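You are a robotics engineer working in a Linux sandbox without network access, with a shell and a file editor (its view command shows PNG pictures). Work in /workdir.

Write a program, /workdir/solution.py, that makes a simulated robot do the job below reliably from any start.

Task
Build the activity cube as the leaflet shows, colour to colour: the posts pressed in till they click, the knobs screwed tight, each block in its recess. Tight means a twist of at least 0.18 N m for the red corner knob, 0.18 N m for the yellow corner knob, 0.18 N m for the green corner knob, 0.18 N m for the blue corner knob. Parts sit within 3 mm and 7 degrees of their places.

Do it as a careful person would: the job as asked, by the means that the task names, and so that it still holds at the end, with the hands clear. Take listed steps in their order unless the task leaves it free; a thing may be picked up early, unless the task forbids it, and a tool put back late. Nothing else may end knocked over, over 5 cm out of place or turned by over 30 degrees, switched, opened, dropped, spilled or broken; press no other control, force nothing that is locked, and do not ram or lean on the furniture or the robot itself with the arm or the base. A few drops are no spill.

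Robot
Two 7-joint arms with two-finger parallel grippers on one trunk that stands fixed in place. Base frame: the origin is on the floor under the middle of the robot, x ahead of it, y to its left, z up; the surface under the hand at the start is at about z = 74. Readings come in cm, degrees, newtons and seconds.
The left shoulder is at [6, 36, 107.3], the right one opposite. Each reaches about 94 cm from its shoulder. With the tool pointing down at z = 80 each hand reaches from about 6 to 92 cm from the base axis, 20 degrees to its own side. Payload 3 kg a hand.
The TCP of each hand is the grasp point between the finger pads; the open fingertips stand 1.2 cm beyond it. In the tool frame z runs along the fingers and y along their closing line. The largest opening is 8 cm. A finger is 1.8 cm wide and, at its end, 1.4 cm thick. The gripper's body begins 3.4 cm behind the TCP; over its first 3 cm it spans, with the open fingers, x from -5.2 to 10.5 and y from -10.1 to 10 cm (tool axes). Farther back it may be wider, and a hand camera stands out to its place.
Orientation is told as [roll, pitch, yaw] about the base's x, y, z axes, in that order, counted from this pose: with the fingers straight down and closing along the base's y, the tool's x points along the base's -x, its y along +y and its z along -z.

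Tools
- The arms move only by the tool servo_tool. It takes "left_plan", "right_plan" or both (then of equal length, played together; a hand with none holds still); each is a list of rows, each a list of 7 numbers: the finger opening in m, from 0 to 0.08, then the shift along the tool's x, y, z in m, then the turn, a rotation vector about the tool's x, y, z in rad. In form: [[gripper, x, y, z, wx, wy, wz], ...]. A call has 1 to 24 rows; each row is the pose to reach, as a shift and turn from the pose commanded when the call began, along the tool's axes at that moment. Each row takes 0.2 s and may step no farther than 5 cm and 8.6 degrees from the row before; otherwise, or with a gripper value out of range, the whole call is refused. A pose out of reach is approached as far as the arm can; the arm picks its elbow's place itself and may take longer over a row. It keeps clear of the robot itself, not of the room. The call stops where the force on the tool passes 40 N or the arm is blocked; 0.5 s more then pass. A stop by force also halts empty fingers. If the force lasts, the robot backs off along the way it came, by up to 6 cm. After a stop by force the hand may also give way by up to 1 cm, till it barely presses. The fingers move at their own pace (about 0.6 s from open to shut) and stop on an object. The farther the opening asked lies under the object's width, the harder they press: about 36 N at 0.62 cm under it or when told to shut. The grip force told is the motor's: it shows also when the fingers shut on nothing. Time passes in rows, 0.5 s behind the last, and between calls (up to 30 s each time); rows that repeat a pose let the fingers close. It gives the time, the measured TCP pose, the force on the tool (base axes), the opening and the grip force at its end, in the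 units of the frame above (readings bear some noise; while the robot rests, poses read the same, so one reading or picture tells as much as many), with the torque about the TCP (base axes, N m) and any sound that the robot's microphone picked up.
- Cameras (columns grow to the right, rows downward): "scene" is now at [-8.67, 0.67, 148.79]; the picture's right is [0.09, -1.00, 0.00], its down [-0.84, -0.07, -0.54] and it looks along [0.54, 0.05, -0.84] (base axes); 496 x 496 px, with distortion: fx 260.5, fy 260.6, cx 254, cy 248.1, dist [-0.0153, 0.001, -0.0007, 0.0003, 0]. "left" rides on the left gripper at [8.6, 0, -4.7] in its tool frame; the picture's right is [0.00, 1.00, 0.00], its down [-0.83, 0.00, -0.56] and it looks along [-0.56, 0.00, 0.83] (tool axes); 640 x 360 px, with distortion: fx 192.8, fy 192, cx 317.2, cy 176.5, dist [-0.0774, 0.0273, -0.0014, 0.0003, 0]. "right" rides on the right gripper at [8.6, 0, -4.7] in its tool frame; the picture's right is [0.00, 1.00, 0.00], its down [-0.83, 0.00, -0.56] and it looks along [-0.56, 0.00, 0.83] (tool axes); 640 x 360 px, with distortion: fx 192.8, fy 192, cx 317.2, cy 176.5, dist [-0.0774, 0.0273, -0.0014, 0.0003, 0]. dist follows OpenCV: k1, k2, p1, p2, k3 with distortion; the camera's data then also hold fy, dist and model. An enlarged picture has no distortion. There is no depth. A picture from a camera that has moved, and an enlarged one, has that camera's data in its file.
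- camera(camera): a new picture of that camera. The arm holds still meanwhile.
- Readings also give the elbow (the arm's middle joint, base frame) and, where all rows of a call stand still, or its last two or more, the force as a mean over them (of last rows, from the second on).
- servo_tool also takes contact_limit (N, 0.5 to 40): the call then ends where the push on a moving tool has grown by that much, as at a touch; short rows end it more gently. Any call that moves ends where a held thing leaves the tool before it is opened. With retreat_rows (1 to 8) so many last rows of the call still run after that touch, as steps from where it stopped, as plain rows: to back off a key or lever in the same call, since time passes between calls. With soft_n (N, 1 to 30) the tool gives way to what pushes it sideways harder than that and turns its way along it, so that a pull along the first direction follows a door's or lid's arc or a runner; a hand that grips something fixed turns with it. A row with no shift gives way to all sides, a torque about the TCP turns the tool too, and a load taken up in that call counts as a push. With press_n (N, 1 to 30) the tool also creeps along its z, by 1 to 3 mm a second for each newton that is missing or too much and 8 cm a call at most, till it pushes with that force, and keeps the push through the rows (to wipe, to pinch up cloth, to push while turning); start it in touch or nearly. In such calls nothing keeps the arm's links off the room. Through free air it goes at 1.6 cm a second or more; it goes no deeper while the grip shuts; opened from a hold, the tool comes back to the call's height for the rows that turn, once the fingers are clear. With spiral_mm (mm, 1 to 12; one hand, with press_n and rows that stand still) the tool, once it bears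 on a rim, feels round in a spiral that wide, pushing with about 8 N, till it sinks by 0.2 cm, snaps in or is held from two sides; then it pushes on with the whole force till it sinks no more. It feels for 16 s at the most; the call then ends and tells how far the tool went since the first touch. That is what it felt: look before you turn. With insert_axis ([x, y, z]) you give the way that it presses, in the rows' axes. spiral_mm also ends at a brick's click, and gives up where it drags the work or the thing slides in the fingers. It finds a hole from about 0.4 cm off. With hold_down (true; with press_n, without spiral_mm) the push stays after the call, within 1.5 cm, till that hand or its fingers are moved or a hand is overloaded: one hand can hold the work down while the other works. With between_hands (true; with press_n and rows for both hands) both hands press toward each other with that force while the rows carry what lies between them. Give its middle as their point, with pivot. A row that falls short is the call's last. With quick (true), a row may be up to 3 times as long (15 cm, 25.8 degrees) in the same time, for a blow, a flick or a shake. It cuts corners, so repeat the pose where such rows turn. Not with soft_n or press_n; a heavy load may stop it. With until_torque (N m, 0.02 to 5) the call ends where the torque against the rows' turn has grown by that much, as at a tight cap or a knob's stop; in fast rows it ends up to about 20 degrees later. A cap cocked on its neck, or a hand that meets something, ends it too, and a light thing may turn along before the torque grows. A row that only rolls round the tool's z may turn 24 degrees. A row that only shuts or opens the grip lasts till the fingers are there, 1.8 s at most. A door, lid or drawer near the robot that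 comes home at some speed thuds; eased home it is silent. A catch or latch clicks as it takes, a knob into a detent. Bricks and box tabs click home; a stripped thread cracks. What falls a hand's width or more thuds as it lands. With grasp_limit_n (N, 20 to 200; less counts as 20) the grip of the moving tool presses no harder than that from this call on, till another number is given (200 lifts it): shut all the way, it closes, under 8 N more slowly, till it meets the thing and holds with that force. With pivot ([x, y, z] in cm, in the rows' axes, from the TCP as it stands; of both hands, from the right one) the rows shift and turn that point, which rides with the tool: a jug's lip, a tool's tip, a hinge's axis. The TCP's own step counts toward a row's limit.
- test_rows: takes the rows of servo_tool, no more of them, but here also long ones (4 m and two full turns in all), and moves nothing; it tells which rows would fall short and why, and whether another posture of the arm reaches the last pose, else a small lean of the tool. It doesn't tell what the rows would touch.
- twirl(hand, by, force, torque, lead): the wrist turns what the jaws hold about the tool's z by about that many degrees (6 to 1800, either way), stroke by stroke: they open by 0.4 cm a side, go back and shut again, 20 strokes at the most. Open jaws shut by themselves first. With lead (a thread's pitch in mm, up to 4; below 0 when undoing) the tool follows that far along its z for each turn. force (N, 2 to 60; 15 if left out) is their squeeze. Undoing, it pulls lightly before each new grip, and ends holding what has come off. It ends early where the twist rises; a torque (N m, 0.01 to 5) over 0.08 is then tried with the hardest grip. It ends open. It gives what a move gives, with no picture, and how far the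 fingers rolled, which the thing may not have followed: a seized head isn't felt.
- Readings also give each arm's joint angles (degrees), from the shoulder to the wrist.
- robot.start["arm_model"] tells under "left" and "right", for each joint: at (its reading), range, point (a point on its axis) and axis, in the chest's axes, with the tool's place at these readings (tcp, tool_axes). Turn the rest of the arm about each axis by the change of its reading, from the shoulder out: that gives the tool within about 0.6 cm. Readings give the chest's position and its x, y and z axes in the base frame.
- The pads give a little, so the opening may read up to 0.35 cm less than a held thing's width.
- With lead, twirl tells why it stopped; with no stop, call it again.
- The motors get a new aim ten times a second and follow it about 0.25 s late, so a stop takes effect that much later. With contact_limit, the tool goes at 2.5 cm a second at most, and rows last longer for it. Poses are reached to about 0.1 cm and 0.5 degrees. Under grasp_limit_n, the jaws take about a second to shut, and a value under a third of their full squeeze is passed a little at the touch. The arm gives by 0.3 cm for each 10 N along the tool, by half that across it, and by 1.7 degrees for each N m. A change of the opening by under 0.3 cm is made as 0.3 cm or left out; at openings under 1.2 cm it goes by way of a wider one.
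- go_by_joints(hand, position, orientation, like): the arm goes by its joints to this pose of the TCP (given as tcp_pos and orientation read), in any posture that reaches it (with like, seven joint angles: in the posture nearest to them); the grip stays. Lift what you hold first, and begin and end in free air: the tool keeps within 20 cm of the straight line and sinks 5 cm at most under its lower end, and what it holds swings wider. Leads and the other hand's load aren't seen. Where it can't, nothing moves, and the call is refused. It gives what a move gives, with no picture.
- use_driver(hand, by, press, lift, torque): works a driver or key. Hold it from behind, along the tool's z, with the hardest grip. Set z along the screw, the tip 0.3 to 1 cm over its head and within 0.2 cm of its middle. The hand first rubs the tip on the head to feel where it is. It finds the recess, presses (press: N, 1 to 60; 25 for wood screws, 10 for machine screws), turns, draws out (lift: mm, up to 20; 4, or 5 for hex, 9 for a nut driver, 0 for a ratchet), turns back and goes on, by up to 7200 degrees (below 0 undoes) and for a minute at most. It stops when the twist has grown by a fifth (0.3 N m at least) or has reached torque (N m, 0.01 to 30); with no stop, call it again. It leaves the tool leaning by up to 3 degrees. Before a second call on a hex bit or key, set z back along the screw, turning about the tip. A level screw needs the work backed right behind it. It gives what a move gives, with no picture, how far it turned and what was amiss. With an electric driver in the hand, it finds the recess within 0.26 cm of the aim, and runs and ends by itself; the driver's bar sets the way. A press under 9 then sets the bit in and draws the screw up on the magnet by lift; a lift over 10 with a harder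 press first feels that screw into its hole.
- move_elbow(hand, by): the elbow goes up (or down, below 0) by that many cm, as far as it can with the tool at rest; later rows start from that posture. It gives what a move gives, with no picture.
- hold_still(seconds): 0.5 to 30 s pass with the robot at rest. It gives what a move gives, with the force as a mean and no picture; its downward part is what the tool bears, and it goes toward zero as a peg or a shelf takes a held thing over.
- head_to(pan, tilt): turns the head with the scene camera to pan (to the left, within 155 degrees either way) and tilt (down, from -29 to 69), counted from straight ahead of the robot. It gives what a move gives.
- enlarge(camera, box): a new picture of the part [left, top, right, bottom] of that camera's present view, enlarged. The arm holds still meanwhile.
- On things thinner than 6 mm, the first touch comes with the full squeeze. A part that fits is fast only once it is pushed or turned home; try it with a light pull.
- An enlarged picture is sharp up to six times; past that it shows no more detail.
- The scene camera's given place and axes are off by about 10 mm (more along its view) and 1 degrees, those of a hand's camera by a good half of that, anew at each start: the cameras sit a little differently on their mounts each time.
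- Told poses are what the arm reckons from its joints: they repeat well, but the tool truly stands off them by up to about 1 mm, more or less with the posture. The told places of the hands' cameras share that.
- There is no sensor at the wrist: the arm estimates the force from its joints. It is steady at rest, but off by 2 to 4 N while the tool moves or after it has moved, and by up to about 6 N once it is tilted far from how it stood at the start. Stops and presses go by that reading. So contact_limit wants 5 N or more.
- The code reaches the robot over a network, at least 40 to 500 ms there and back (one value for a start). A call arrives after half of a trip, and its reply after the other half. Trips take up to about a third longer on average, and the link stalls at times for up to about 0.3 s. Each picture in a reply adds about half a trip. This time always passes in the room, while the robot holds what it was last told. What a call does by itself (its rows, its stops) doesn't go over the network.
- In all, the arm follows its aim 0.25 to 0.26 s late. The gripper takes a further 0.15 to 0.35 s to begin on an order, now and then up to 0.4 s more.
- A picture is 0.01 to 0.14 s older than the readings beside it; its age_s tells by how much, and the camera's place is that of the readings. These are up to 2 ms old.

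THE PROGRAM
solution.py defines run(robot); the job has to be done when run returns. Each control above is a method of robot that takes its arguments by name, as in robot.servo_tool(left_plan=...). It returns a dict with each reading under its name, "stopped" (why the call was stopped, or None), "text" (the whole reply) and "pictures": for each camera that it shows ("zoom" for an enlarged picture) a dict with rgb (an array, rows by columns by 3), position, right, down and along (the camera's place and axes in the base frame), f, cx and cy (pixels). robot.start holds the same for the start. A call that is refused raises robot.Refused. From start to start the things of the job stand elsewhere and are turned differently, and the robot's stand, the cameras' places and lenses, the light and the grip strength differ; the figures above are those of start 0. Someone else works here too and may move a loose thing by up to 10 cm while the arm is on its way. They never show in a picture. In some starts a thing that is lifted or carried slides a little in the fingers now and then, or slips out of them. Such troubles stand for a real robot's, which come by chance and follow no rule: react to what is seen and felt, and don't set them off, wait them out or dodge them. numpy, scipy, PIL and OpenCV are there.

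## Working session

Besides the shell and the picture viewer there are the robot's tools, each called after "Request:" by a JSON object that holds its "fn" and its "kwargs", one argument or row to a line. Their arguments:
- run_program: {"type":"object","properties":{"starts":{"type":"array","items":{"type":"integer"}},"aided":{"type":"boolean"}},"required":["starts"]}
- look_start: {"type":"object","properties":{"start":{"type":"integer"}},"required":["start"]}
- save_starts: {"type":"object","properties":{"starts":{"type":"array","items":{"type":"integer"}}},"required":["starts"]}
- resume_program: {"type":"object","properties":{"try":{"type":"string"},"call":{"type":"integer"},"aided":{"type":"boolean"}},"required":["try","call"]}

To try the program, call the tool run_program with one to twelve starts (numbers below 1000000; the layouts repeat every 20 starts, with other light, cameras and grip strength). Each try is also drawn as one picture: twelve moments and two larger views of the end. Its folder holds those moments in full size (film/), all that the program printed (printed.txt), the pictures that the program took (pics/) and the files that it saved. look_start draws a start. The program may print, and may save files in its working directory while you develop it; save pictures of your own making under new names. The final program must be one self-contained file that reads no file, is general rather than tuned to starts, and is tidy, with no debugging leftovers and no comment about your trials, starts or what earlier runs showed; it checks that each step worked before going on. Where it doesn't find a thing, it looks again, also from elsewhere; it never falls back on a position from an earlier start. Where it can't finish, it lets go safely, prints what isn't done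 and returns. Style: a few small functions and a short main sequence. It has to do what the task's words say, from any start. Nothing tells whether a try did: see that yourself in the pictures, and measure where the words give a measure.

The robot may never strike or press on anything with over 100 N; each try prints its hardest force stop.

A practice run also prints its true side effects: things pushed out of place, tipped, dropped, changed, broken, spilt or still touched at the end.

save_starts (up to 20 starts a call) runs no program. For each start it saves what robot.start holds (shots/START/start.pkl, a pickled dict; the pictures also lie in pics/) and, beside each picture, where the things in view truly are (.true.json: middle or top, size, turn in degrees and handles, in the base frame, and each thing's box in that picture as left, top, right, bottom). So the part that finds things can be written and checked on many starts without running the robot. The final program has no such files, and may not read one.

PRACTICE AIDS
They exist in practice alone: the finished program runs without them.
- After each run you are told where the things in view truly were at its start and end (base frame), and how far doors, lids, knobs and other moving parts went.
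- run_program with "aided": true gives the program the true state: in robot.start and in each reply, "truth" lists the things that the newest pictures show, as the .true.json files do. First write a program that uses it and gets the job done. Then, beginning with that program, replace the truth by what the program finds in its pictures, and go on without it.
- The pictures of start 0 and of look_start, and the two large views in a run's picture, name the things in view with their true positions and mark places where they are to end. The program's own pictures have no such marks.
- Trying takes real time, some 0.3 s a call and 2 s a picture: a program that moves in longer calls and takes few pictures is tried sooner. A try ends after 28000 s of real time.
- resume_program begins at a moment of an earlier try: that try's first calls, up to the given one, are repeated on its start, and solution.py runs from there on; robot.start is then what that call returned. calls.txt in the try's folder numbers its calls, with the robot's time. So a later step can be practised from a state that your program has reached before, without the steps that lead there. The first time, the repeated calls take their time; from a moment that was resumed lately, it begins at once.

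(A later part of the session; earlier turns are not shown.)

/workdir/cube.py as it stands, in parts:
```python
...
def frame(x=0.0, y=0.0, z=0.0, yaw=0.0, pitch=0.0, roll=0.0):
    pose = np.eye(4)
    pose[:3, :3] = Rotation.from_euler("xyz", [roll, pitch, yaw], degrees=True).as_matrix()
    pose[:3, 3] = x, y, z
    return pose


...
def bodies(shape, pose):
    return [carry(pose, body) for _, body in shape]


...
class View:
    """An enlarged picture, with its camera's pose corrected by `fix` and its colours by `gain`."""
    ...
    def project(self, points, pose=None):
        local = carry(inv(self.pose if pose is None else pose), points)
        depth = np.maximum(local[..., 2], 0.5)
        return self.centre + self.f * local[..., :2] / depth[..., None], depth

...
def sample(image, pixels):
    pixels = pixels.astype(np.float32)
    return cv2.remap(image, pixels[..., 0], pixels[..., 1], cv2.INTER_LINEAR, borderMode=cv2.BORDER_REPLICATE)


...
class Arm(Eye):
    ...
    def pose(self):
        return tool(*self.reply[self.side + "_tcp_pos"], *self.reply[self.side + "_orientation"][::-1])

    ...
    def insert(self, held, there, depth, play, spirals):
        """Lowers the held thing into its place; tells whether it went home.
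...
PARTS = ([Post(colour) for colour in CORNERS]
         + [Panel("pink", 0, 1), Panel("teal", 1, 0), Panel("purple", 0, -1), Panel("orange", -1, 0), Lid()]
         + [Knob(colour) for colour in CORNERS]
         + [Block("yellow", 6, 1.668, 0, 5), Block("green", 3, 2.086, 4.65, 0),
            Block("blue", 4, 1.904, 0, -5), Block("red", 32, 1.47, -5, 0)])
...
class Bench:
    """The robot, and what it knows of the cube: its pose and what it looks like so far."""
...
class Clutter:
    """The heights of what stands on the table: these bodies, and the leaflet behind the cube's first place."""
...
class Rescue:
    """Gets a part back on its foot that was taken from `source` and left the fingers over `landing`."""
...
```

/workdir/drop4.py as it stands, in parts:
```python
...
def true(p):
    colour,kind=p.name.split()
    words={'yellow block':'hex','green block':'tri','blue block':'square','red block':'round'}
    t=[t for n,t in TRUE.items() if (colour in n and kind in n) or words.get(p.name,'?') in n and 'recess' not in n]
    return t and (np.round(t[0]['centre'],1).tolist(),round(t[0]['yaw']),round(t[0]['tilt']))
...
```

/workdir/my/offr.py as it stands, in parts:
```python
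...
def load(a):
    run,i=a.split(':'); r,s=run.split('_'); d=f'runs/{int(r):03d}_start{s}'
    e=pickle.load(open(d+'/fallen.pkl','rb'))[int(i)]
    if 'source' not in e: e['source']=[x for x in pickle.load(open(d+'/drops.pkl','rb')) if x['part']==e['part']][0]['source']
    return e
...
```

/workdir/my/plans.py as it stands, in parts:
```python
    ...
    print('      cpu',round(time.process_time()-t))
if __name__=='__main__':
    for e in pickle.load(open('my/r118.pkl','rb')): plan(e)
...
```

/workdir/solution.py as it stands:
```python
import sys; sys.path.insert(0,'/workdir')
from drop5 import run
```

Request:
{"fn": "run_program", "kwargs": {
  "starts": [0,1,2,3,4,5,6,7,8,9,10,11]
}}

```text
start 0: the program ran to its end; ended at 997 s after 504 calls; force stops 0; side effects: none; picture: runs/055_start0/film.png
truly, at the start (base frame, cm): cube base middle [44.6, 6.8, 75.0], turned -90.0 degrees; orange sun panel middle [46.9, -17.8, 78.6], turned -90.0 degrees; purple star panel middle [34.5, -17.8, 78.6], turned -90.0 degrees; teal raindrop panel middle [53.1, -17.8, 78.6], turned -90.0 degrees; pink heart panel middle [40.7, -17.8, 78.6], turned -90.0 degrees; cube lid middle [47.2, 33.3, 76.4], turned -92.0 degrees; red round block middle [33.2, 30.8, 75.9], turned -92.0 degrees; blue square block middle [33.5, 42.4, 75.9], turned -92.0 degrees; green triangle block middle [33.1, 37.1, 75.9], turned -62.0 degrees; yellow hexagon block middle [33.0, 25.0, 75.9], turned -92.0 degrees; red corner post middle [40.7, -28.3, 80.4], turned -90.0 degrees; red corner knob middle [46.9, -34.1, 75.4], turned -135.0 degrees; yellow corner post middle [53.1, -28.3, 80.4], turned -90.0 degrees; yellow corner knob middle [34.5, -34.1, 75.4], turned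 -135.0 degrees; green corner post middle [34.5, -28.3, 80.4], turned -90.0 degrees; green corner knob middle [53.1, -34.1, 75.4], turned -135.0 degrees
truly, at the end (base frame, cm): cube base middle [44.5, 6.9, 75.0], turned -90.0 degrees; orange sun panel middle [37.7, 7.0, 80.2], turned -90.0 degrees; purple star panel middle [44.4, 0.1, 80.2], turned 180.0 degrees; teal raindrop panel middle [51.3, 6.8, 80.2], turned -90.0 degrees; pink heart panel middle [44.5, 13.7, 80.2], turned 180.0 degrees; cube lid middle [47.2, 33.3, 76.4], turned -92.0 degrees; red round block middle [33.2, 30.8, 75.9], turned -92.0 degrees; blue square block middle [33.5, 42.4, 75.9], turned -92.0 degrees; green triangle block middle [33.1, 37.1, 75.9], turned -62.0 degrees; yellow hexagon block middle [33.0, 25.0, 75.9], turned -92.0 degrees; red corner post middle [37.7, 13.7, 80.9], turned -90.0 degrees; red corner knob middle [46.9, -36.5, 75.4], turned -130.0 degrees; yellow corner post middle [37.7, 0.1, 80.9], turned -90.0 degrees; yellow corner knob middle [34.5, -37.5, 75.4], turned -130.0 degrees; green corner post middle [51.3, 0.0, 80.9], turned -91.0 degrees; green corner knob middle [53.0, -36.0, 75.4], turned -130.0 degrees
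orange panel
  #0 [-6.1 -0.7 77.3] sl 1 up 0.0 0.9
   slide [-2.4  5.8]
  #1 [-8.4 10.4 75.8] sl 15 up -0.0 0.7
   slide [-2.2  0. ]
  #2 [-10.   10.3  75.7] sl 14 up -0.0 0.6
   slide [-0.  -4.2]
  #3 [-10.1   6.3  75.9] sl 16 up -0.0 0.8
   askew 50.0
  installed
cpu 152

start 1: the program ran to its end; ended at 846 s after 435 calls; force stops 0; side effects: none; picture: runs/055_start1/film.png
truly, at the start (base frame, cm): cube base middle [55.0, 2.1, 75.0], turned -86.0 degrees; orange sun panel middle [56.8, -20.9, 78.6], turned -90.0 degrees; purple star panel middle [44.4, -20.9, 78.6], turned -90.0 degrees; teal raindrop panel middle [63.0, -20.9, 78.6], turned -90.0 degrees; pink heart panel middle [50.6, -20.9, 78.6], turned -90.0 degrees; cube lid middle [57.9, 29.0, 76.4], turned -90.0 degrees; red round block middle [44.0, 26.2, 75.9], turned -90.0 degrees; blue square block middle [44.0, 37.8, 75.9], turned -90.0 degrees; green triangle block middle [43.7, 32.5, 75.9], turned -60.0 degrees; yellow hexagon block middle [43.9, 20.4, 75.9], turned -90.0 degrees; red corner post middle [50.6, -31.4, 80.4], turned -90.0 degrees; red corner knob middle [56.8, -37.2, 75.4], turned -135.0 degrees; yellow corner post middle [63.0, -31.4, 80.4], turned -90.0 degrees; yellow corner knob middle [44.4, -37.2, 75.4], turned -135.0 degrees; green corner post middle [44.4, -31.4, 80.4], turned -90.0 degrees; green corner knob middle [63.0, -37.2, 75.4], turned -135.0 degrees
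truly, at the end (base frame, cm): cube base middle [54.9, 2.1, 75.0], turned -86.0 degrees; orange sun panel middle [64.1, -11.3, 75.3], turned 0.0 degrees; purple star panel middle [55.5, -4.7, 80.2], turned -176.0 degrees; teal raindrop panel middle [61.7, 2.6, 80.2], turned -86.0 degrees; pink heart panel middle [54.5, 8.9, 80.2], turned -176.0 degrees; cube lid middle [57.9, 29.0, 76.4], turned -90.0 degrees; red round block middle [44.0, 26.2, 75.9], turned -90.0 degrees; blue square block middle [44.0, 37.8, 75.9], turned -90.0 degrees; green triangle block middle [43.7, 32.5, 75.9], turned -60.0 degrees; yellow hexagon block middle [43.9, 20.4, 75.9], turned -90.0 degrees; red corner post middle [47.7, 8.3, 80.9], turned -86.0 degrees; red corner knob middle [56.8, -37.2, 75.4], turned -135.0 degrees; yellow corner post middle [48.7, -5.2, 80.9], turned -85.0 degrees; yellow corner knob middle [44.4, -37.2, 75.4], turned -135.0 degrees; green corner post middle [62.2, -4.2, 80.9], turned -86.0 degrees; green corner knob middle [63.0, -37.1, 75.4], turned -135.0 degrees
366 pink panel Setback: it slipped out of the fingers
purple panel
  #0 [ 0.1 -2.2 80.5] sl 90 up 1.0 0.8
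   askew 0.0
  installed
orange panel
  #1 [ 7.4 10.1 75.1] sl 14 up -0.2 0.9
END orange panel the hand finds no way to it
cpu 91

start 2: the program ran to its end; ended at 624 s after 382 calls; force stops 0; side effects: none; picture: runs/055_start2/film.png
truly, at the start (base frame, cm): cube base middle [55.4, 7.8, 75.0], turned -90.0 degrees; orange sun panel middle [57.5, -14.2, 78.6], turned -90.0 degrees; purple star panel middle [45.1, -14.2, 78.6], turned -90.0 degrees; teal raindrop panel middle [63.7, -14.2, 78.6], turned -90.0 degrees; pink heart panel middle [51.3, -14.2, 78.6], turned -90.0 degrees; cube lid middle [58.0, 34.3, 76.4], turned -90.0 degrees; red round block middle [44.1, 31.4, 75.9], turned -90.0 degrees; blue square block middle [44.1, 43.0, 75.9], turned -90.0 degrees; green triangle block middle [43.8, 37.7, 75.9], turned -60.0 degrees; yellow hexagon block middle [44.1, 25.6, 75.9], turned -90.0 degrees; red corner post middle [51.3, -24.7, 80.4], turned -90.0 degrees; red corner knob middle [57.5, -30.5, 75.4], turned -135.0 degrees; yellow corner post middle [63.7, -24.7, 80.4], turned -90.0 degrees; yellow corner knob middle [45.1, -30.5, 75.4], turned -135.0 degrees; green corner post middle [45.1, -24.7, 80.4], turned -90.0 degrees; green corner knob middle [63.7, -30.5, 75.4], turned -135.0 degrees
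truly, at the end (base frame, cm): cube base middle [55.4, 7.8, 75.0], turned -90.0 degrees; orange sun panel middle [48.6, 7.9, 80.2], turned -90.0 degrees; purple star panel middle [55.4, 1.0, 80.2], turned 180.0 degrees; teal raindrop panel middle [62.2, 7.8, 80.2], turned -90.0 degrees; pink heart panel middle [55.4, 14.7, 80.2], turned 180.0 degrees; cube lid middle [58.0, 34.3, 76.4], turned -90.0 degrees; red round block middle [44.1, 31.4, 75.9], turned -90.0 degrees; blue square block middle [44.1, 43.0, 75.9], turned -90.0 degrees; green triangle block middle [43.8, 37.7, 75.9], turned -60.0 degrees; yellow hexagon block middle [44.1, 25.6, 75.9], turned -90.0 degrees; red corner post middle [48.7, 14.7, 80.9], turned -91.0 degrees; red corner knob middle [57.3, -30.5, 75.4], turned -135.0 degrees; yellow corner post middle [48.6, 1.1, 80.9], turned -91.0 degrees; yellow corner knob middle [44.9, -30.6, 75.4], turned -135.0 degrees; green corner post middle [62.2, 1.0, 80.9], turned -90.0 degrees; green corner knob middle [63.5, -30.5, 75.4], turned -135.0 degrees
orange panel
  #0 [-5.1 -1.5 77.2] sl 34 up 0.6 0.9
   askew 30.0
  installed
cpu 42

start 3: the program ran to its end; ended at 555 s after 315 calls; force stops 0; side effects: none; picture: runs/055_start3/film.png
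truly, at the start (base frame, cm): cube base middle [62.2, 3.8, 75.0], turned -91.0 degrees; orange sun panel middle [64.5, -21.3, 78.6], turned -90.0 degrees; purple star panel middle [52.1, -21.3, 78.6], turned -90.0 degrees; teal raindrop panel middle [70.7, -21.3, 78.6], turned -90.0 degrees; pink heart panel middle [58.3, -21.3, 78.6], turned -90.0 degrees; cube lid middle [64.8, 30.1, 76.4], turned -90.0 degrees; red round block middle [50.8, 27.3, 75.9], turned -90.0 degrees; blue square block middle [50.9, 38.9, 75.9], turned -90.0 degrees; green triangle block middle [50.6, 33.5, 75.9], turned -60.0 degrees; yellow hexagon block middle [50.8, 21.5, 75.9], turned -90.0 degrees; red corner post middle [58.3, -31.8, 80.4], turned -90.0 degrees; red corner knob middle [64.5, -37.6, 75.4], turned -135.0 degrees; yellow corner post middle [70.7, -31.8, 80.4], turned -90.0 degrees; yellow corner knob middle [52.1, -37.6, 75.4], turned -135.0 degrees; green corner post middle [52.1, -31.8, 80.4], turned -90.0 degrees; green corner knob middle [70.7, -37.6, 75.4], turned -135.0 degrees
truly, at the end (base frame, cm): cube base middle [60.8, 4.0, 75.0], turned -91.0 degrees; orange sun panel middle [64.5, -21.3, 78.6], turned -90.0 degrees; purple star panel middle [45.8, -25.2, 75.4], turned -55.0 degrees; teal raindrop panel middle [67.6, 3.8, 80.2], turned -91.0 degrees; pink heart panel middle [61.0, 10.8, 80.2], turned 179.0 degrees; cube lid middle [64.8, 30.1, 76.4], turned -90.0 degrees; red round block middle [50.8, 27.3, 75.9], turned -90.0 degrees; blue square block middle [50.9, 38.9, 75.9], turned -90.0 degrees; green triangle block middle [50.6, 33.5, 75.9], turned -60.0 degrees; yellow hexagon block middle [50.8, 21.5, 75.9], turned -90.0 degrees; red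 corner post middle [54.1, 10.9, 80.9], turned -91.0 degrees; red corner knob middle [64.5, -37.6, 75.4], turned -135.0 degrees; yellow corner post middle [53.9, -2.7, 80.9], turned -91.0 degrees; yellow corner knob middle [52.1, -37.6, 75.4], turned -135.0 degrees; green corner post middle [67.5, -2.9, 80.9], turned -91.0 degrees; green corner knob middle [70.7, -37.6, 75.4], turned -135.0 degrees
172 green post Setback: it slipped out of the fingers
purple panel
  #0 [-6.8 -4.2 75.4] sl 10 up -0.1 0.8
END purple panel the hand finds no way to it
cpu 53

start 4: the program ran to its end; ended at 386 s after 250 calls; force stops 0; side effects: none; picture: runs/055_start4/film.png
truly, at the start (base frame, cm): cube base middle [59.0, -2.8, 75.0], turned -90.0 degrees; orange sun panel middle [60.2, -24.5, 78.6], turned -90.0 degrees; purple star panel middle [47.8, -24.6, 78.6], turned -90.0 degrees; teal raindrop panel middle [66.4, -24.5, 78.6], turned -90.0 degrees; pink heart panel middle [54.0, -24.6, 78.6], turned -90.0 degrees; cube lid middle [61.5, 26.3, 76.4], turned -94.0 degrees; red round block middle [47.4, 24.3, 75.9], turned -94.0 degrees; blue square block middle [48.2, 35.9, 75.9], turned -94.0 degrees; green triangle block middle [47.6, 30.6, 75.9], turned -64.0 degrees; yellow hexagon block middle [47.0, 18.5, 75.9], turned -94.0 degrees; red corner post middle [54.1, -35.1, 80.4], turned -90.0 degrees; red corner knob middle [60.3, -40.8, 75.4], turned -135.0 degrees; yellow corner post middle [66.5, -35.0, 80.4], turned -90.0 degrees; yellow corner knob middle [47.9, -40.9, 75.4], turned -135.0 degrees; green corner post middle [47.9, -35.1, 80.4], turned -90.0 degrees; green corner knob middle [66.5, -40.8, 75.4], turned -135.0 degrees
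truly, at the end (base frame, cm): cube base middle [59.1, -2.7, 75.0], turned -90.0 degrees; orange sun panel middle [60.2, -24.5, 78.6], turned -90.0 degrees; purple star panel middle [47.8, -24.6, 78.6], turned -90.0 degrees; teal raindrop panel middle [70.4, -24.5, 76.0], turned -88.0 degrees; pink heart panel middle [59.1, 4.0, 80.2], turned 180.0 degrees; cube lid middle [61.5, 26.3, 76.4], turned -94.0 degrees; red round block middle [47.4, 24.3, 75.9], turned -94.0 degrees; blue square block middle [48.2, 35.9, 75.9], turned -94.0 degrees; green triangle block middle [47.6, 30.6, 75.9], turned -64.0 degrees; yellow hexagon block middle [47.0, 18.5, 75.9], turned -94.0 degrees; red corner post middle [52.3, 4.1, 80.9], turned -90.0 degrees; red corner knob middle [60.3, -40.8, 75.4], turned -135.0 degrees; yellow corner post middle [52.2, -9.5, 80.9], turned -90.0 degrees; yellow corner knob middle [47.9, -40.9, 75.4], turned -135.0 degrees; green corner post middle [65.8, -9.6, 80.9], turned -90.0 degrees; green corner knob middle [66.5, -40.8, 75.4], turned -135.0 degrees
363 teal panel Setback: it slipped out of the fingers
7, in examine
    dev.log('=  examined',say(p,pose),'share',round(e['share'],2),'entry',len(OUT)-1)
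                          ~~~^^^^^^^^
  File "/workdir/drop5.py", line 8, in say
    return f"{(c.mean(0)-SRC[0][:3,3]*(1,1,0)).round(1)} sl {np.degrees(np.arccos(min(1,abs(pose[2,0])))):.0f} up {pose[2,2]:.1f}"
                         ~~~~~~^^^^^^
TypeError: 'NoneType' object is not subscriptable

cpu 33

start 5: the program ran to its end; ended at 633 s after 323 calls; force stops 0; side effects: none; picture: runs/055_start5/film.png
truly, at the start (base frame, cm): cube base middle [59.0, 11.3, 75.0], turned -90.0 degrees; orange sun panel middle [60.8, -10.5, 78.6], turned -90.0 degrees; purple star panel middle [48.4, -10.4, 78.6], turned -90.0 degrees; teal raindrop panel middle [67.0, -10.5, 78.6], turned -90.0 degrees; pink heart panel middle [54.6, -10.5, 78.6], turned -90.0 degrees; cube lid middle [61.5, 37.8, 76.4], turned -90.0 degrees; red round block middle [47.6, 34.9, 75.9], turned -90.0 degrees; blue square block middle [47.6, 46.5, 75.9], turned -90.0 degrees; green triangle block middle [47.3, 41.2, 75.9], turned -60.0 degrees; yellow hexagon block middle [47.6, 29.1, 75.9], turned -90.0 degrees; red corner post middle [54.5, -21.0, 80.4], turned -90.0 degrees; red corner knob middle [60.7, -26.8, 75.4], turned -135.0 degrees; yellow corner post middle [66.9, -21.0, 80.4], turned -90.0 degrees; yellow corner knob middle [48.3, -26.7, 75.4], turned -135.0 degrees; green corner post middle [48.3, -20.9, 80.4], turned -90.0 degrees; green corner knob middle [66.9, -26.8, 75.4], turned -135.0 degrees
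truly, at the end (base frame, cm): cube base middle [54.6, 11.5, 75.0], turned -91.0 degrees; orange sun panel middle [60.6, -10.5, 78.6], turned -90.0 degrees; purple star panel middle [36.6, -3.1, 74.7], turned -151.0 degrees; teal raindrop panel middle [61.3, 11.5, 80.2], turned -91.0 degrees; pink heart panel middle [54.6, 18.3, 80.2], turned 179.0 degrees; cube lid middle [61.5, 37.8, 76.4], turned -90.0 degrees; red round block middle [47.6, 34.9, 75.9], turned -90.0 degrees; blue square block middle [47.6, 46.5, 75.9], turned -90.0 degrees; green triangle block middle [47.3, 41.2, 75.9], turned -60.0 degrees; yellow hexagon block middle [47.6, 29.1, 75.9], turned -90.0 degrees; red corner post middle [47.8, 18.4, 80.9], turned -91.0 degrees; red corner knob middle [60.6, -26.8, 75.4], turned -135.0 degrees; yellow corner post middle [47.7, 4.8, 80.9], turned -91.0 degrees; yellow corner knob middle [48.2, -26.7, 75.4], turned -135.0 degrees; green corner post middle [61.3, 4.6, 80.9], turned -91.0 degrees; green corner knob middle [66.8, -26.8, 75.4], turned -135.0 degrees
purple panel
  #0 [-12.1   7.9  74.7] sl 8 up -0.1 0.7
END purple panel the hand finds no way to it
cpu 53

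start 6: the program ran to its end; ended at 666 s after 365 calls; force stops 0; side effects: none; picture: runs/055_start6/film.png
truly, at the start (base frame, cm): cube base middle [59.5, 0.6, 75.0], turned -84.0 degrees; orange sun panel middle [61.0, -24.8, 78.6], turned -90.0 degrees; purple star panel middle [48.6, -24.8, 78.6], turned -90.0 degrees; teal raindrop panel middle [67.2, -24.8, 78.6], turned -90.0 degrees; pink heart panel middle [54.8, -24.8, 78.6], turned -90.0 degrees; cube lid middle [61.5, 27.5, 76.4], turned -89.0 degrees; red round block middle [47.6, 24.3, 75.9], turned -89.0 degrees; blue square block middle [47.4, 35.9, 75.9], turned -89.0 degrees; green triangle block middle [47.2, 30.5, 75.9], turned -59.0 degrees; yellow hexagon block middle [47.7, 18.5, 75.9], turned -89.0 degrees; red corner post middle [54.8, -35.3, 80.4], turned -90.0 degrees; red corner knob middle [61.0, -41.1, 75.4], turned -135.0 degrees; yellow corner post middle [67.2, -35.3, 80.4], turned -90.0 degrees; yellow corner knob middle [48.6, -41.1, 75.4], turned -135.0 degrees; green corner post middle [48.6, -35.3, 80.4], turned -90.0 degrees; green corner knob middle [67.2, -41.1, 75.4], turned -135.0 degrees
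truly, at the end (base frame, cm): cube base middle [59.6, 0.6, 75.0], turned -84.0 degrees; orange sun panel middle [64.0, -25.7, 78.6], turned -94.0 degrees; purple star panel middle [51.6, -25.0, 78.6], turned -93.0 degrees; teal raindrop panel middle [73.1, -29.4, 76.4], turned -79.0 degrees; pink heart panel middle [58.8, 7.4, 80.2], turned -174.0 degrees; cube lid middle [61.5, 27.5, 76.4], turned -89.0 degrees; red round block middle [47.6, 24.3, 75.9], turned -89.0 degrees; blue square block middle [47.4, 35.9, 75.9], turned -89.0 degrees; green triangle block middle [47.2, 30.5, 75.9], turned -59.0 degrees; yellow hexagon block middle [47.7, 18.5, 75.9], turned -89.0 degrees; red corner post middle [52.1, 6.7, 80.9], turned -84.0 degrees; red corner knob middle [63.0, -42.0, 75.4], turned -138.0 degrees; yellow corner post middle [53.5, -6.9, 80.9], turned -84.0 degrees; yellow corner knob middle [50.6, -41.3, 75.4], turned -138.0 degrees; green corner post middle [67.0, -5.4, 80.9], turned -84.0 degrees; green corner knob middle [69.2, -42.4, 75.4], turned -138.0 degrees
pink panel
  #0 [ 3.3 -2.3 80.1] sl 42 up 0.7 0.9
   askew 25.0
437 red post Setback: the place is out of reach
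  #1 [  0.9 -28.9  78.7] sl 90 up 1.0 0.9
  installed
teal panel
  #2 [ 3.5 -2.3 76.1] sl 23 up -0.4 0.8
END teal panel the hand finds no way to it
cpu 81

start 7: the program ran to its end; ended at 773 s after 400 calls; force stops 0; side effects: none; picture: runs/055_start7/film.png
truly, at the start (base frame, cm): cube base middle [60.6, 3.3, 75.0], turned -66.0 degrees; orange sun panel middle [64.6, -21.3, 78.6], turned -90.0 degrees; purple star panel middle [52.2, -21.3, 78.6], turned -90.0 degrees; teal raindrop panel middle [70.8, -21.3, 78.6], turned -90.0 degrees; pink heart panel middle [58.4, -21.3, 78.6], turned -90.0 degrees; cube lid middle [64.9, 30.7, 76.4], turned -92.0 degrees; red round block middle [50.9, 28.1, 75.9], turned -92.0 degrees; blue square block middle [51.2, 39.7, 75.9], turned -92.0 degrees; green triangle block middle [50.8, 34.4, 75.9], turned -62.0 degrees; yellow hexagon block middle [50.7, 22.3, 75.9], turned -92.0 degrees; red corner post middle [58.4, -31.8, 80.4], turned -90.0 degrees; red corner knob middle [64.6, -37.6, 75.4], turned -135.0 degrees; yellow corner post middle [70.8, -31.8, 80.4], turned -90.0 degrees; yellow corner knob middle [52.2, -37.6, 75.4], turned -135.0 degrees; green corner post middle [52.2, -31.8, 80.4], turned -90.0 degrees; green corner knob middle [70.8, -37.6, 75.4], turned -135.0 degrees
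truly, at the end (base frame, cm): cube base middle [60.8, 3.3, 75.0], turned -66.0 degrees; orange sun panel middle [54.6, 0.6, 80.2], turned -66.0 degrees; purple star panel middle [63.5, -2.9, 80.2], turned -156.0 degrees; teal raindrop panel middle [67.1, 6.1, 80.2], turned -66.0 degrees; pink heart panel middle [58.1, 9.5, 80.2], turned -156.0 degrees; cube lid middle [64.9, 30.7, 76.4], turned -92.0 degrees; red round block middle [50.9, 28.1, 75.9], turned -92.0 degrees; blue square block middle [51.2, 39.7, 75.9], turned -92.0 degrees; green triangle block middle [50.8, 34.4, 75.9], turned -62.0 degrees; yellow hexagon block middle [50.7, 22.3, 75.9], turned -92.0 degrees; red corner post middle [51.8, 6.8, 80.9], turned -66.0 degrees; red corner knob middle [63.6, -37.8, 75.4], turned -134.0 degrees; yellow corner post middle [57.3, -5.6, 80.9], turned -66.0 degrees; yellow corner knob middle [51.2, -38.1, 75.4], turned -134.0 degrees; green corner post middle [69.7, -0.1, 80.9], turned -66.0 degrees; green corner knob middle [69.8, -37.6, 75.4], turned -134.0 degrees
orange panel
  #0 [12.  -5.4 76.2] sl 19 up -0.0 0.9
   askew 52.0
  installed
cpu 55

start 8: the program ran to its end; ended at 912 s after 469 calls; force stops 0; side effects: none; picture: runs/055_start8/film.png
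truly, at the start (base frame, cm): cube base middle [62.4, 8.0, 75.0], turned -95.0 degrees; orange sun panel middle [64.6, -14.2, 78.6], turned -90.0 degrees; purple star panel middle [52.2, -14.2, 78.6], turned -90.0 degrees; teal raindrop panel middle [70.8, -14.2, 78.6], turned -90.0 degrees; pink heart panel middle [58.4, -14.2, 78.6], turned -90.0 degrees; cube lid middle [64.6, 34.8, 76.4], turned -93.0 degrees; red round block middle [50.5, 32.5, 75.9], turned -93.0 degrees; blue square block middle [51.1, 44.1, 75.9], turned -93.0 degrees; green triangle block middle [50.6, 38.8, 75.9], turned -63.0 degrees; yellow hexagon block middle [50.3, 26.7, 75.9], turned -93.0 degrees; red corner post middle [58.4, -24.7, 80.4], turned -90.0 degrees; red corner knob middle [64.6, -30.5, 75.4], turned -135.0 degrees; yellow corner post middle [70.8, -24.7, 80.4], turned -90.0 degrees; yellow corner knob middle [52.2, -30.5, 75.4], turned -135.0 degrees; green corner post middle [52.2, -24.7, 80.4], turned -90.0 degrees; green corner knob middle [70.8, -30.5, 75.4], turned -135.0 degrees
truly, at the end (base frame, cm): cube base middle [57.5, 8.4, 75.0], turned -96.0 degrees; orange sun panel middle [65.5, -25.9, 78.6], turned -85.0 degrees; purple star panel middle [61.6, -38.0, 76.3], turned -175.0 degrees; teal raindrop panel middle [64.3, 7.7, 80.2], turned -96.0 degrees; pink heart panel middle [58.1, 15.2, 80.2], turned 174.0 degrees; cube lid middle [64.6, 34.8, 76.4], turned -93.0 degrees; red round block middle [50.5, 32.5, 75.9], turned -93.0 degrees; blue square block middle [51.1, 44.1, 75.9], turned -93.0 degrees; green triangle block middle [50.6, 38.8, 75.9], turned -63.0 degrees; yellow hexagon block middle [50.3, 26.7, 75.9], turned -93.0 degrees; red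 corner post middle [51.5, 15.9, 80.9], turned -96.0 degrees; red corner knob middle [67.3, -43.1, 75.4], turned -138.0 degrees; yellow corner post middle [50.1, 2.3, 80.9], turned -96.0 degrees; yellow corner knob middle [54.5, -43.6, 75.4], turned -134.0 degrees; green corner post middle [63.6, 0.9, 80.9], turned -96.0 degrees; green corner knob middle [73.2, -41.6, 75.4], turned -130.0 degrees
purple panel
  #0 [  6.9 -11.3  76.3] sl 0 up -0.0 0.8
   slide [-0.  -7.7]
  #1 [  6.9 -17.9  76.3] sl 0 up -0.0 0.8
   slide [ 2.7 -2.7]
  #2 [  8.3 -18.9  76.3] sl 0 up -0.0 0.8
   slide [ 2.3 -2.3]
  #3 [  9.4 -19.7  76.3] sl 0 up -0.0 0.7
   slide [-0.  -6.7]
END purple panel it is not to be seen
cpu 201

start 9: the program ran to its end; ended at 608 s after 343 calls; force stops 0; side effects: none; picture: runs/055_start9/film.png
truly, at the start (base frame, cm): cube base middle [65.7, 5.2, 75.0], turned -90.0 degrees; orange sun panel middle [68.1, -17.8, 78.6], turned -90.0 degrees; purple star panel middle [55.7, -17.8, 78.6], turned -90.0 degrees; teal raindrop panel middle [74.3, -17.8, 78.6], turned -90.0 degrees; pink heart panel middle [61.9, -17.8, 78.6], turned -90.0 degrees; cube lid middle [68.3, 31.1, 76.4], turned -89.0 degrees; red round block middle [54.4, 28.1, 75.9], turned -89.0 degrees; blue square block middle [54.3, 39.7, 75.9], turned -89.0 degrees; green triangle block middle [54.1, 34.3, 75.9], turned -59.0 degrees; yellow hexagon block middle [54.5, 22.3, 75.9], turned -89.0 degrees; red corner post middle [61.9, -28.3, 80.4], turned -90.0 degrees; red corner knob middle [68.1, -34.1, 75.4], turned -135.0 degrees; yellow corner post middle [74.3, -28.3, 80.4], turned -90.0 degrees; yellow corner knob middle [55.7, -34.1, 75.4], turned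 -135.0 degrees; green corner post middle [55.7, -28.3, 80.4], turned -90.0 degrees; green corner knob middle [74.3, -34.1, 75.4], turned -135.0 degrees
truly, at the end (base frame, cm): cube base middle [59.7, 5.3, 75.0], turned -91.0 degrees; orange sun panel middle [68.0, -17.8, 78.6], turned -90.0 degrees; purple star panel middle [58.3, -2.8, 76.3], turned 75.0 degrees; teal raindrop panel middle [66.5, 5.3, 80.2], turned -91.0 degrees; pink heart panel middle [59.8, 12.1, 80.2], turned 179.0 degrees; cube lid middle [68.3, 31.1, 76.4], turned -89.0 degrees; red round block middle [54.4, 28.1, 75.9], turned -89.0 degrees; blue square block middle [54.3, 39.7, 75.9], turned -89.0 degrees; green triangle block middle [54.1, 34.3, 75.9], turned -59.0 degrees; yellow hexagon block middle [54.5, 22.3, 75.9], turned -89.0 degrees; red corner post middle [53.0, 12.1, 80.9], turned -91.0 degrees; red corner knob middle [68.0, -34.1, 75.4], turned -135.0 degrees; yellow corner post middle [52.9, -1.5, 80.9], turned -92.0 degrees; yellow corner knob middle [55.6, -34.1, 75.4], turned -135.0 degrees; green corner post middle [66.5, -1.6, 80.9], turned -91.0 degrees; green corner knob middle [74.2, -34.1, 75.4], turned -135.0 degrees
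teal panel
  #0 [-0.5  0.8 81.7] sl 90 up 1.0 0.9
  installed
purple panel
  #1 [ 2.  15.1 76.3] sl 0 up 0.0 0.7
END purple panel the hand finds no way to it
cpu 80

start 10: the program ran to its end; ended at 876 s after 427 calls; force stops 0; side effects: none; picture: runs/055_start10/film.png
truly, at the start (base frame, cm): cube base middle [62.5, 0.7, 75.0], turned -90.0 degrees; orange sun panel middle [64.6, -21.3, 78.6], turned -90.0 degrees; purple star panel middle [52.2, -21.3, 78.6], turned -90.0 degrees; teal raindrop panel middle [70.8, -21.3, 78.6], turned -90.0 degrees; pink heart panel middle [58.4, -21.3, 78.6], turned -90.0 degrees; cube lid middle [65.0, 27.2, 76.4], turned -90.0 degrees; red round block middle [51.1, 24.3, 75.9], turned -90.0 degrees; blue square block middle [51.1, 35.9, 75.9], turned -90.0 degrees; green triangle block middle [50.9, 30.6, 75.9], turned -60.0 degrees; yellow hexagon block middle [51.1, 18.5, 75.9], turned -90.0 degrees; red corner post middle [58.4, -31.8, 80.4], turned -90.0 degrees; red corner knob middle [64.6, -37.6, 75.4], turned -135.0 degrees; yellow corner post middle [70.8, -31.8, 80.4], turned -90.0 degrees; yellow corner knob middle [52.2, -37.6, 75.4], turned -135.0 degrees; green corner post middle [52.2, -31.8, 80.4], turned -90.0 degrees; green corner knob middle [70.8, -37.6, 75.4], turned -135.0 degrees
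truly, at the end (base frame, cm): cube base middle [62.7, 0.8, 75.0], turned -90.0 degrees; orange sun panel middle [55.9, 0.8, 80.2], turned -90.0 degrees; purple star panel middle [62.6, -6.0, 80.2], turned 180.0 degrees; teal raindrop panel middle [69.5, 0.7, 80.2], turned -90.0 degrees; pink heart panel middle [62.8, 7.6, 80.2], turned 180.0 degrees; cube lid middle [65.0, 27.2, 76.4], turned -90.0 degrees; red round block middle [51.1, 24.3, 75.9], turned -90.0 degrees; blue square block middle [51.1, 35.9, 75.9], turned -90.0 degrees; green triangle block middle [50.9, 30.6, 75.9], turned -60.0 degrees; yellow hexagon block middle [51.1, 18.5, 75.9], turned -90.0 degrees; red corner post middle [55.9, 7.6, 80.9], turned -90.0 degrees; red corner knob middle [63.8, -37.7, 75.4], turned -134.0 degrees; yellow corner post middle [55.8, -6.0, 80.9], turned -90.0 degrees; yellow corner knob middle [51.4, -37.9, 75.4], turned -134.0 degrees; green corner post middle [69.4, -6.0, 80.9], turned -90.0 degrees; green corner knob middle [70.0, -37.6, 75.4], turned -134.0 degrees
391 teal panel Setback: it slipped out of the fingers
orange panel
  #0 [10.3  2.5 76.1] sl 32 up -0.5 0.9
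   askew 30.0
  #1 [ -5.8 -29.1  80. ] sl 90 up 0.0 0.8
   askew 0.0
  installed
cpu 77

start 11: the program ran to its end; ended at 815 s after 410 calls; force stops 0; side effects: wj star panel on the floor; picture: runs/055_start11/film.png
truly, at the start (base frame, cm): cube base middle [66.1, 5.0, 75.0], turned -91.0 degrees; orange sun panel middle [68.1, -17.8, 78.6], turned -90.0 degrees; purple star panel middle [55.7, -17.8, 78.6], turned -90.0 degrees; teal raindrop panel middle [74.3, -17.7, 78.6], turned -90.0 degrees; pink heart panel middle [61.9, -17.8, 78.6], turned -90.0 degrees; cube lid middle [68.6, 30.8, 76.4], turned -90.0 degrees; red round block middle [54.7, 27.9, 75.9], turned -90.0 degrees; blue square block middle [54.7, 39.5, 75.9], turned -90.0 degrees; green triangle block middle [54.4, 34.1, 75.9], turned -60.0 degrees; yellow hexagon block middle [54.7, 22.1, 75.9], turned -90.0 degrees; red corner post middle [61.9, -28.3, 80.4], turned -90.0 degrees; red corner knob middle [68.1, -34.1, 75.4], turned -135.0 degrees; yellow corner post middle [74.3, -28.2, 80.4], turned -90.0 degrees; yellow corner knob middle [55.7, -34.1, 75.4], turned -135.0 degrees; green corner post middle [55.7, -28.3, 80.4], turned -90.0 degrees; green corner knob middle [74.3, -34.0, 75.4], turned -135.0 degrees
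truly, at the end (base frame, cm): cube base middle [59.9, 5.0, 75.0], turned -91.0 degrees; orange sun panel middle [61.8, -19.5, 78.6], turned -83.0 degrees; purple star panel middle [26.9, -20.3, 0.3], turned -61.0 degrees; teal raindrop panel middle [66.7, 5.0, 80.2], turned -90.0 degrees; pink heart panel middle [60.0, 11.8, 80.2], turned 180.0 degrees; cube lid middle [68.6, 30.8, 76.4], turned -90.0 degrees; red round block middle [54.7, 27.9, 75.9], turned -90.0 degrees; blue square block middle [54.7, 39.5, 75.9], turned -90.0 degrees; green triangle block middle [54.4, 34.1, 75.9], turned -60.0 degrees; yellow hexagon block middle [54.7, 22.1, 75.9], turned -90.0 degrees; red corner post middle [53.2, 11.9, 80.9], turned -91.0 degrees; red corner knob middle [63.7, -35.8, 75.4], turned -129.0 degrees; yellow corner post middle [53.1, -1.7, 80.9], turned -91.0 degrees; yellow corner knob middle [51.3, -37.1, 75.4], turned -129.0 degrees; green corner post middle [66.7, -1.9, 80.9], turned -91.0 degrees; green corner knob middle [69.8, -35.1, 75.4], turned -129.0 degrees
teal panel
  #0 [-3.4  0.2 80.1] sl 42 up 0.7 0.8
   slide [-1.1  2.5]
  #1 [-4.6  2.6 80.1] sl 42 up 0.7 0.8
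   slide [-0.  -4.7]
  #2 [-5.2 -1.2 80.1] sl 42 up 0.7 0.8
   askew 36.0
  installed
purple panel
END purple panel it cannot be made out where it fell
cpu 130
```

```bash
cd /workdir && cp my/cube_v8c.py solution.py; ls shots | head -30; ls runs/055_start8 runs/055_start8/pics | head -20; python - <<'EOF'
import cv2,numpy as np,glob
ims=[]
for s in (0,1,5,8,9,11):
    f=sorted(glob.glob(f'runs/055_start{s}/pics/*scene.png'))
    print(s,f[:3])
    ims.append(cv2.imread(f[1] if len(f)>1 else f[0]))
cv2.imwrite('my/tables.png',np.vstack([np.hstack(ims[:3]),np.hstack(ims[3:])]))
EOF
```

```text
0
1
10
11
12
13
14
15
16
17
18
19
2
3
4
5
6
7
8
9
runs/055_start8:
calls.txt
drops.pkl
fallen.pkl
film
film.png
log.txt
pics
printed.txt
seen.pkl
solution.py
states.pkl

runs/055_start8/pics:
000_left.json
000_left.png
000_right.json
000_right.png
000_scene.json
000_scene.png
0 ['runs/055_start0/pics/000_scene.png', 'runs/055_start0/pics/002_scene.png']
1 ['runs/055_start1/pics/000_scene.png', 'runs/055_start1/pics/002_scene.png']
5 ['runs/055_start5/pics/000_scene.png', 'runs/055_start5/pics/002_scene.png']
8 ['runs/055_start8/pics/000_scene.png', 'runs/055_start8/pics/002_scene.png']
9 ['runs/055_start9/pics/000_scene.png', 'runs/055_start9/pics/002_scene.png']
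11 ['runs/055_start11/pics/000_scene.png', 'runs/055_start11/pics/002_scene.png']
```

View /workdir/my/tables.png

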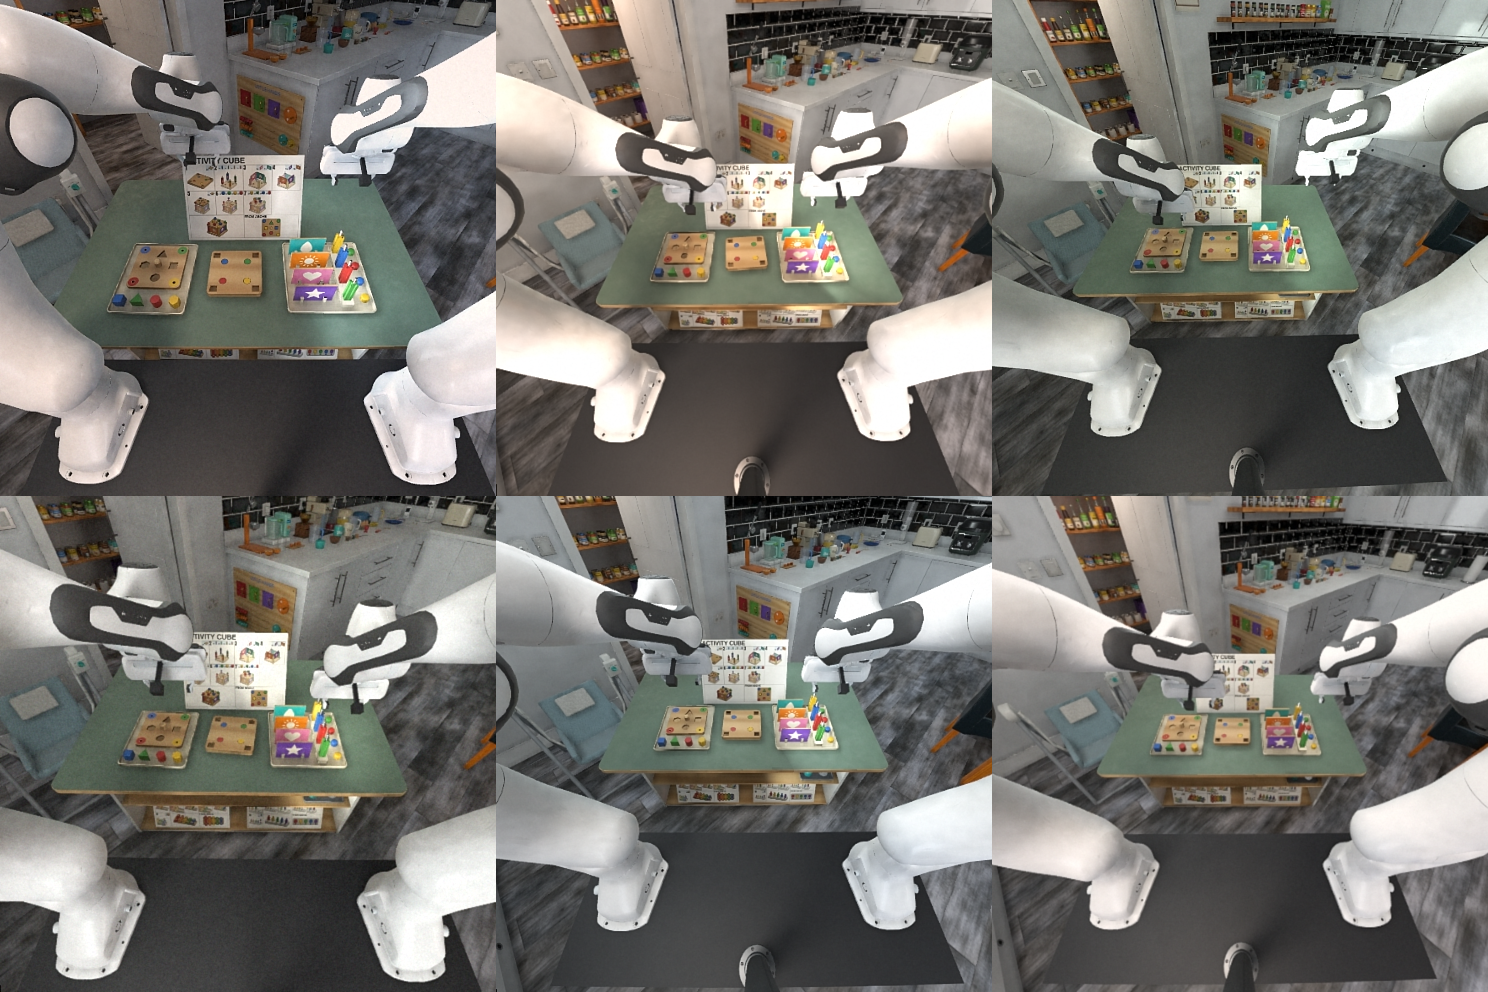

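```bash
cd /workdir && cat > my/edges.py <<'EOF'
import sys,pickle,glob,json,cv2,numpy as np
sys.path.insert(0,'/workdir')
import cube as C
np.set_printoptions(suppress=True,precision=1)
for s in range(20):
    st=pickle.load(open(f'shots/{s}/start.pkl','rb')); p=st['pictures']['scene']
    t=json.load(open(glob.glob(f'shots/{s}/pics/*scene.true.json')[0]))
    t=t if isinstance(t,list) else t.get('things',t)
    base=[q for q in t if 'base' in q['name']][0]['centre']
    red=[q for q in t if 'purple' in q['name']]
    rgb=cv2.undistort(np.uint8(p['rgb']),np.array([[p['f'],0,p['cx']],[0,p['f'],p['cy']],[0,0,1]]),np.array(p['dist']))
    v=C.View({**p,'rgb':rgb},np.eye(4))
    xs,ys=np.arange(5,120,.25),np.arange(-90,90,.25)
    g=np.stack([*np.meshgrid(xs,ys),np.full((len(ys),len(xs)),74.)],-1)
    top=C.sample(v.hsv,v.project(g)[0])
    m=np.uint8((abs(top[...,0]-140)<50)&(top[...,1]>.1)); m=cv2.morphologyEx(m,cv2.MORPH_OPEN,np.ones((5,5)))
    c=max(cv2.findContours(m,cv2.RETR_EXTERNAL,cv2.CHAIN_APPROX_NONE)[0],key=cv2.contourArea)[:,0]
    P=np.c_[xs[c[:,0]],ys[c[:,1]]]
    near=[P[abs(P[:,1]-base[1]-d)<2][:,0].min() if (abs(P[:,1]-base[1]-d)<2).any() else np.nan for d in (-40,0,40)]
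    right=[P[abs(P[:,0]-base[0]-d)<2][:,1].min() for d in (-10,15)]
    print(s,'base',np.array(base[:2]),'purple',np.array(red[0]['centre'][:2]) if red else None,'near x',np.array(near),'rel',np.array(near)-base[0],'right',np.array(right),'rel',np.array(right)-base[1])
EOF
python my/edges.py
```

```text
0 base [44.6  6.8] purple [ 34.5 -17.8] near x [19.5 20.  21.2] rel [-25.1 -24.6 -23.4] right [-58.2 -58.5] rel [-65.  -65.3]
1 base [55.   2.1] purple [ 44.4 -20.9] near x [30.2  nan  nan] rel [-24.8   nan   nan] right [-58.  -57.5] rel [-60.1 -59.6]
2 base [55.4  7.8] purple [ 45.1 -14.2] near x [30.5 30.8 30.8] rel [-24.9 -24.6 -24.6] right [-51.5 -51.8] rel [-59.3 -59.5]
3 base [62.2  3.8] purple [ 52.1 -21.3] near x [38.  38.5 38.5] rel [-24.2 -23.7 -23.7] right [-60. -60.] rel [-63.8 -63.8]
4 base [59.  -2.8] purple [ 47.8 -24.6] near x [38.  37.  35.8] rel [-21.  -22.  -23.2] right [-62.5 -62.2] rel [-59.7 -59.5]
5 base [59.  11.3] purple [ 48.4 -10.4] near x [33.5 32.8 31.8] rel [-25.5 -26.2 -27.2] right [-48.2 -47.2] rel [-59.5 -58.5]
6 base [59.5  0.6] purple [ 48.6 -24.8] near x [34.5 35.  35.2] rel [-25.  -24.5 -24.2] right [-62.  -61.8] rel [-62.6 -62.4]
7 base [60.6  3.3] purple [ 52.2 -21.3] near x [37.5 37.8 38. ] rel [-23.1 -22.9 -22.6] right [-63.2 -63.8] rel [-66.5 -67. ]
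8 base [62.4  8. ] purple [ 52.2 -14.2] near x [36.2 36.5 37. ] rel [-26.1 -25.9 -25.4] right [-50. -50.] rel [-58. -58.]
9 base [65.7  5.2] purple [ 55.7 -17.8] near x [43.2 43.2 42.8] rel [-22.5 -22.5 -23. ] right [-57.5 -57.5] rel [-62.7 -62.7]
10 base [62.5  0.7] purple [ 52.2 -21.3] near x [38.2 38.8 38.8] rel [-24.2 -23.8 -23.8] right [-57.5 -58.5] rel [-58.2 -59.2]
11 base [66.1  5. ] purple [ 55.7 -17.8] near x [40.  40.  39.5] rel [-26.1 -26.1 -26.6] right [-52.5 -52. ] rel [-57.5 -57. ]
12 base [51.9 -2.8] purple [ 41.5 -24.8] near x [27.2 27.5 27. ] rel [-24.6 -24.4 -24.9] right [-66.8 -66.8] rel [-64. -64.]
13 base [61.5  8.9] purple [ 52.2 -14.2] near x [37.5 38.  38.2] rel [-24.  -23.5 -23.2] right [-52.8 -52.8] rel [-61.6 -61.6]
14 base [59.   4.2] purple [ 48.6 -17.8] near x [34.5 34.8 34.5] rel [-24.5 -24.2 -24.5] right [-57.8 -58. ] rel [-62.  -62.2]
15 base [59.  11.3] purple [ 48.6 -10.7] near x [34.5 35.  35.5] rel [-24.5 -24.  -23.5] right [-49.  -49.2] rel [-60.3 -60.5]
16 base [62.1  1.2] purple [ 52.2 -21.3] near x [37.8 39.  39.8] rel [-24.4 -23.1 -22.4] right [-60.  -61.2] rel [-61.2 -62.5]
17 base [62.5  7.8] purple [ 52.2 -14.2] near x [38.5 38.2 38. ] rel [-24.  -24.2 -24.5] right [-50.5 -50. ] rel [-58.3 -57.8]
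18 base [59.   4.3] purple [ 48.6 -17.8] near x [36.  35.8 35. ] rel [-23.  -23.2 -24. ] right [-57.  -57.5] rel [-61.3 -61.8]
19 base [59.   4.3] purple [ 48.6 -17.8] near x [34.8 36.  36.5] rel [-24.2 -23.  -22.5] right [-54.2 -54. ] rel [-58.5 -58.3]
```

```bash
cd /workdir && for f in runs/0{25,28,32,38,39,47,49,55}_*/printed.txt; do grep -H "slipped" $f | cut -c1-110 | sed 's#runs/##; s#/printed.txt##; s#Setback: ##; s#out of the fingers##'; done | column -c 200; for f in runs/0{33,50}_*/printed.txt; do grep -c slipped $f; done | tr '\n' ' '
cat > my/plans2.py <<'EOF'
import sys,pickle,glob,time,numpy as np
sys.path.insert(0,'/workdir')
import cube as C
from cube import *
np.set_printoptions(suppress=True,precision=1,linewidth=220)
def load(k):
    r,i=k.split(':'); return pickle.load(open(f'runs/{r.replace("_","_start")}/fallen.pkl','rb'))[int(i)]
def say(p,pose):
    c=np.vstack(bodies(p.shape[-1:],pose))
    return f"mid {c.mean(0)} z {c[:,2].min():.1f} {c[:,2].max():.1f} slope {np.degrees(np.arccos(abs(pose[2,0]))):.0f}"
def plan(e):
    p=[q for q in PARTS if q.name==e['part']][0]; b=Bench.__new__(Bench); b.home=e['home']
    class A:
        sign=-1; easy_yaw=50; reaches=staticmethod(lambda w:True)
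    clutter=Clutter(bodies(e['known'],frame())+e['rack'],b.home); R=Rescue(b,A,p,None,None)
    r=R.plan(e['pose'],clutter); head=p.name+' '+say(p,e['pose'])
    if r is None: print(head,'no way'); return
    h,op,held,rest=r; ask=np.degrees(np.arccos(min(1,abs((e['pose']@inv(held))[:3,1]@h[:3,1]))))
    print(head,f'| askew {ask:.0f} at',h[:3,3],'z',h[:3,2],'y',h[:3,1],'hold',inv(held)[:3,3],inv(held)[:3,2],'tip',rest[2,2].round(1))
if __name__=='__main__':
    for k in sys.argv[1:]: plan(load(k))
EOF
echo; python my/plans2.py 055_4:0 055_6:2 055_11:0 055_11:1 055_1:1
```

```text
1 1 0 0 0 1 0 0 0 0 1 0 1 1 0 0 1 1 0 1 0 0 0 0 
teal panel mid [ 70.5 -24.4  76. ] z 74.0 78.0 slope 23 no way
teal panel mid [ 73.1 -29.6  76.3] z 73.8 78.8 slope 23 no way
teal panel mid [ 71.3 -17.6  79.7] z 76.7 82.7 slope 42 no way
teal panel mid [ 70.1 -15.2  79.7] z 76.7 82.7 slope 42 no way
orange panel mid [ 64.1 -11.5  75.3] z 74.0 76.6 slope 14 no waybash: column: command not found
```

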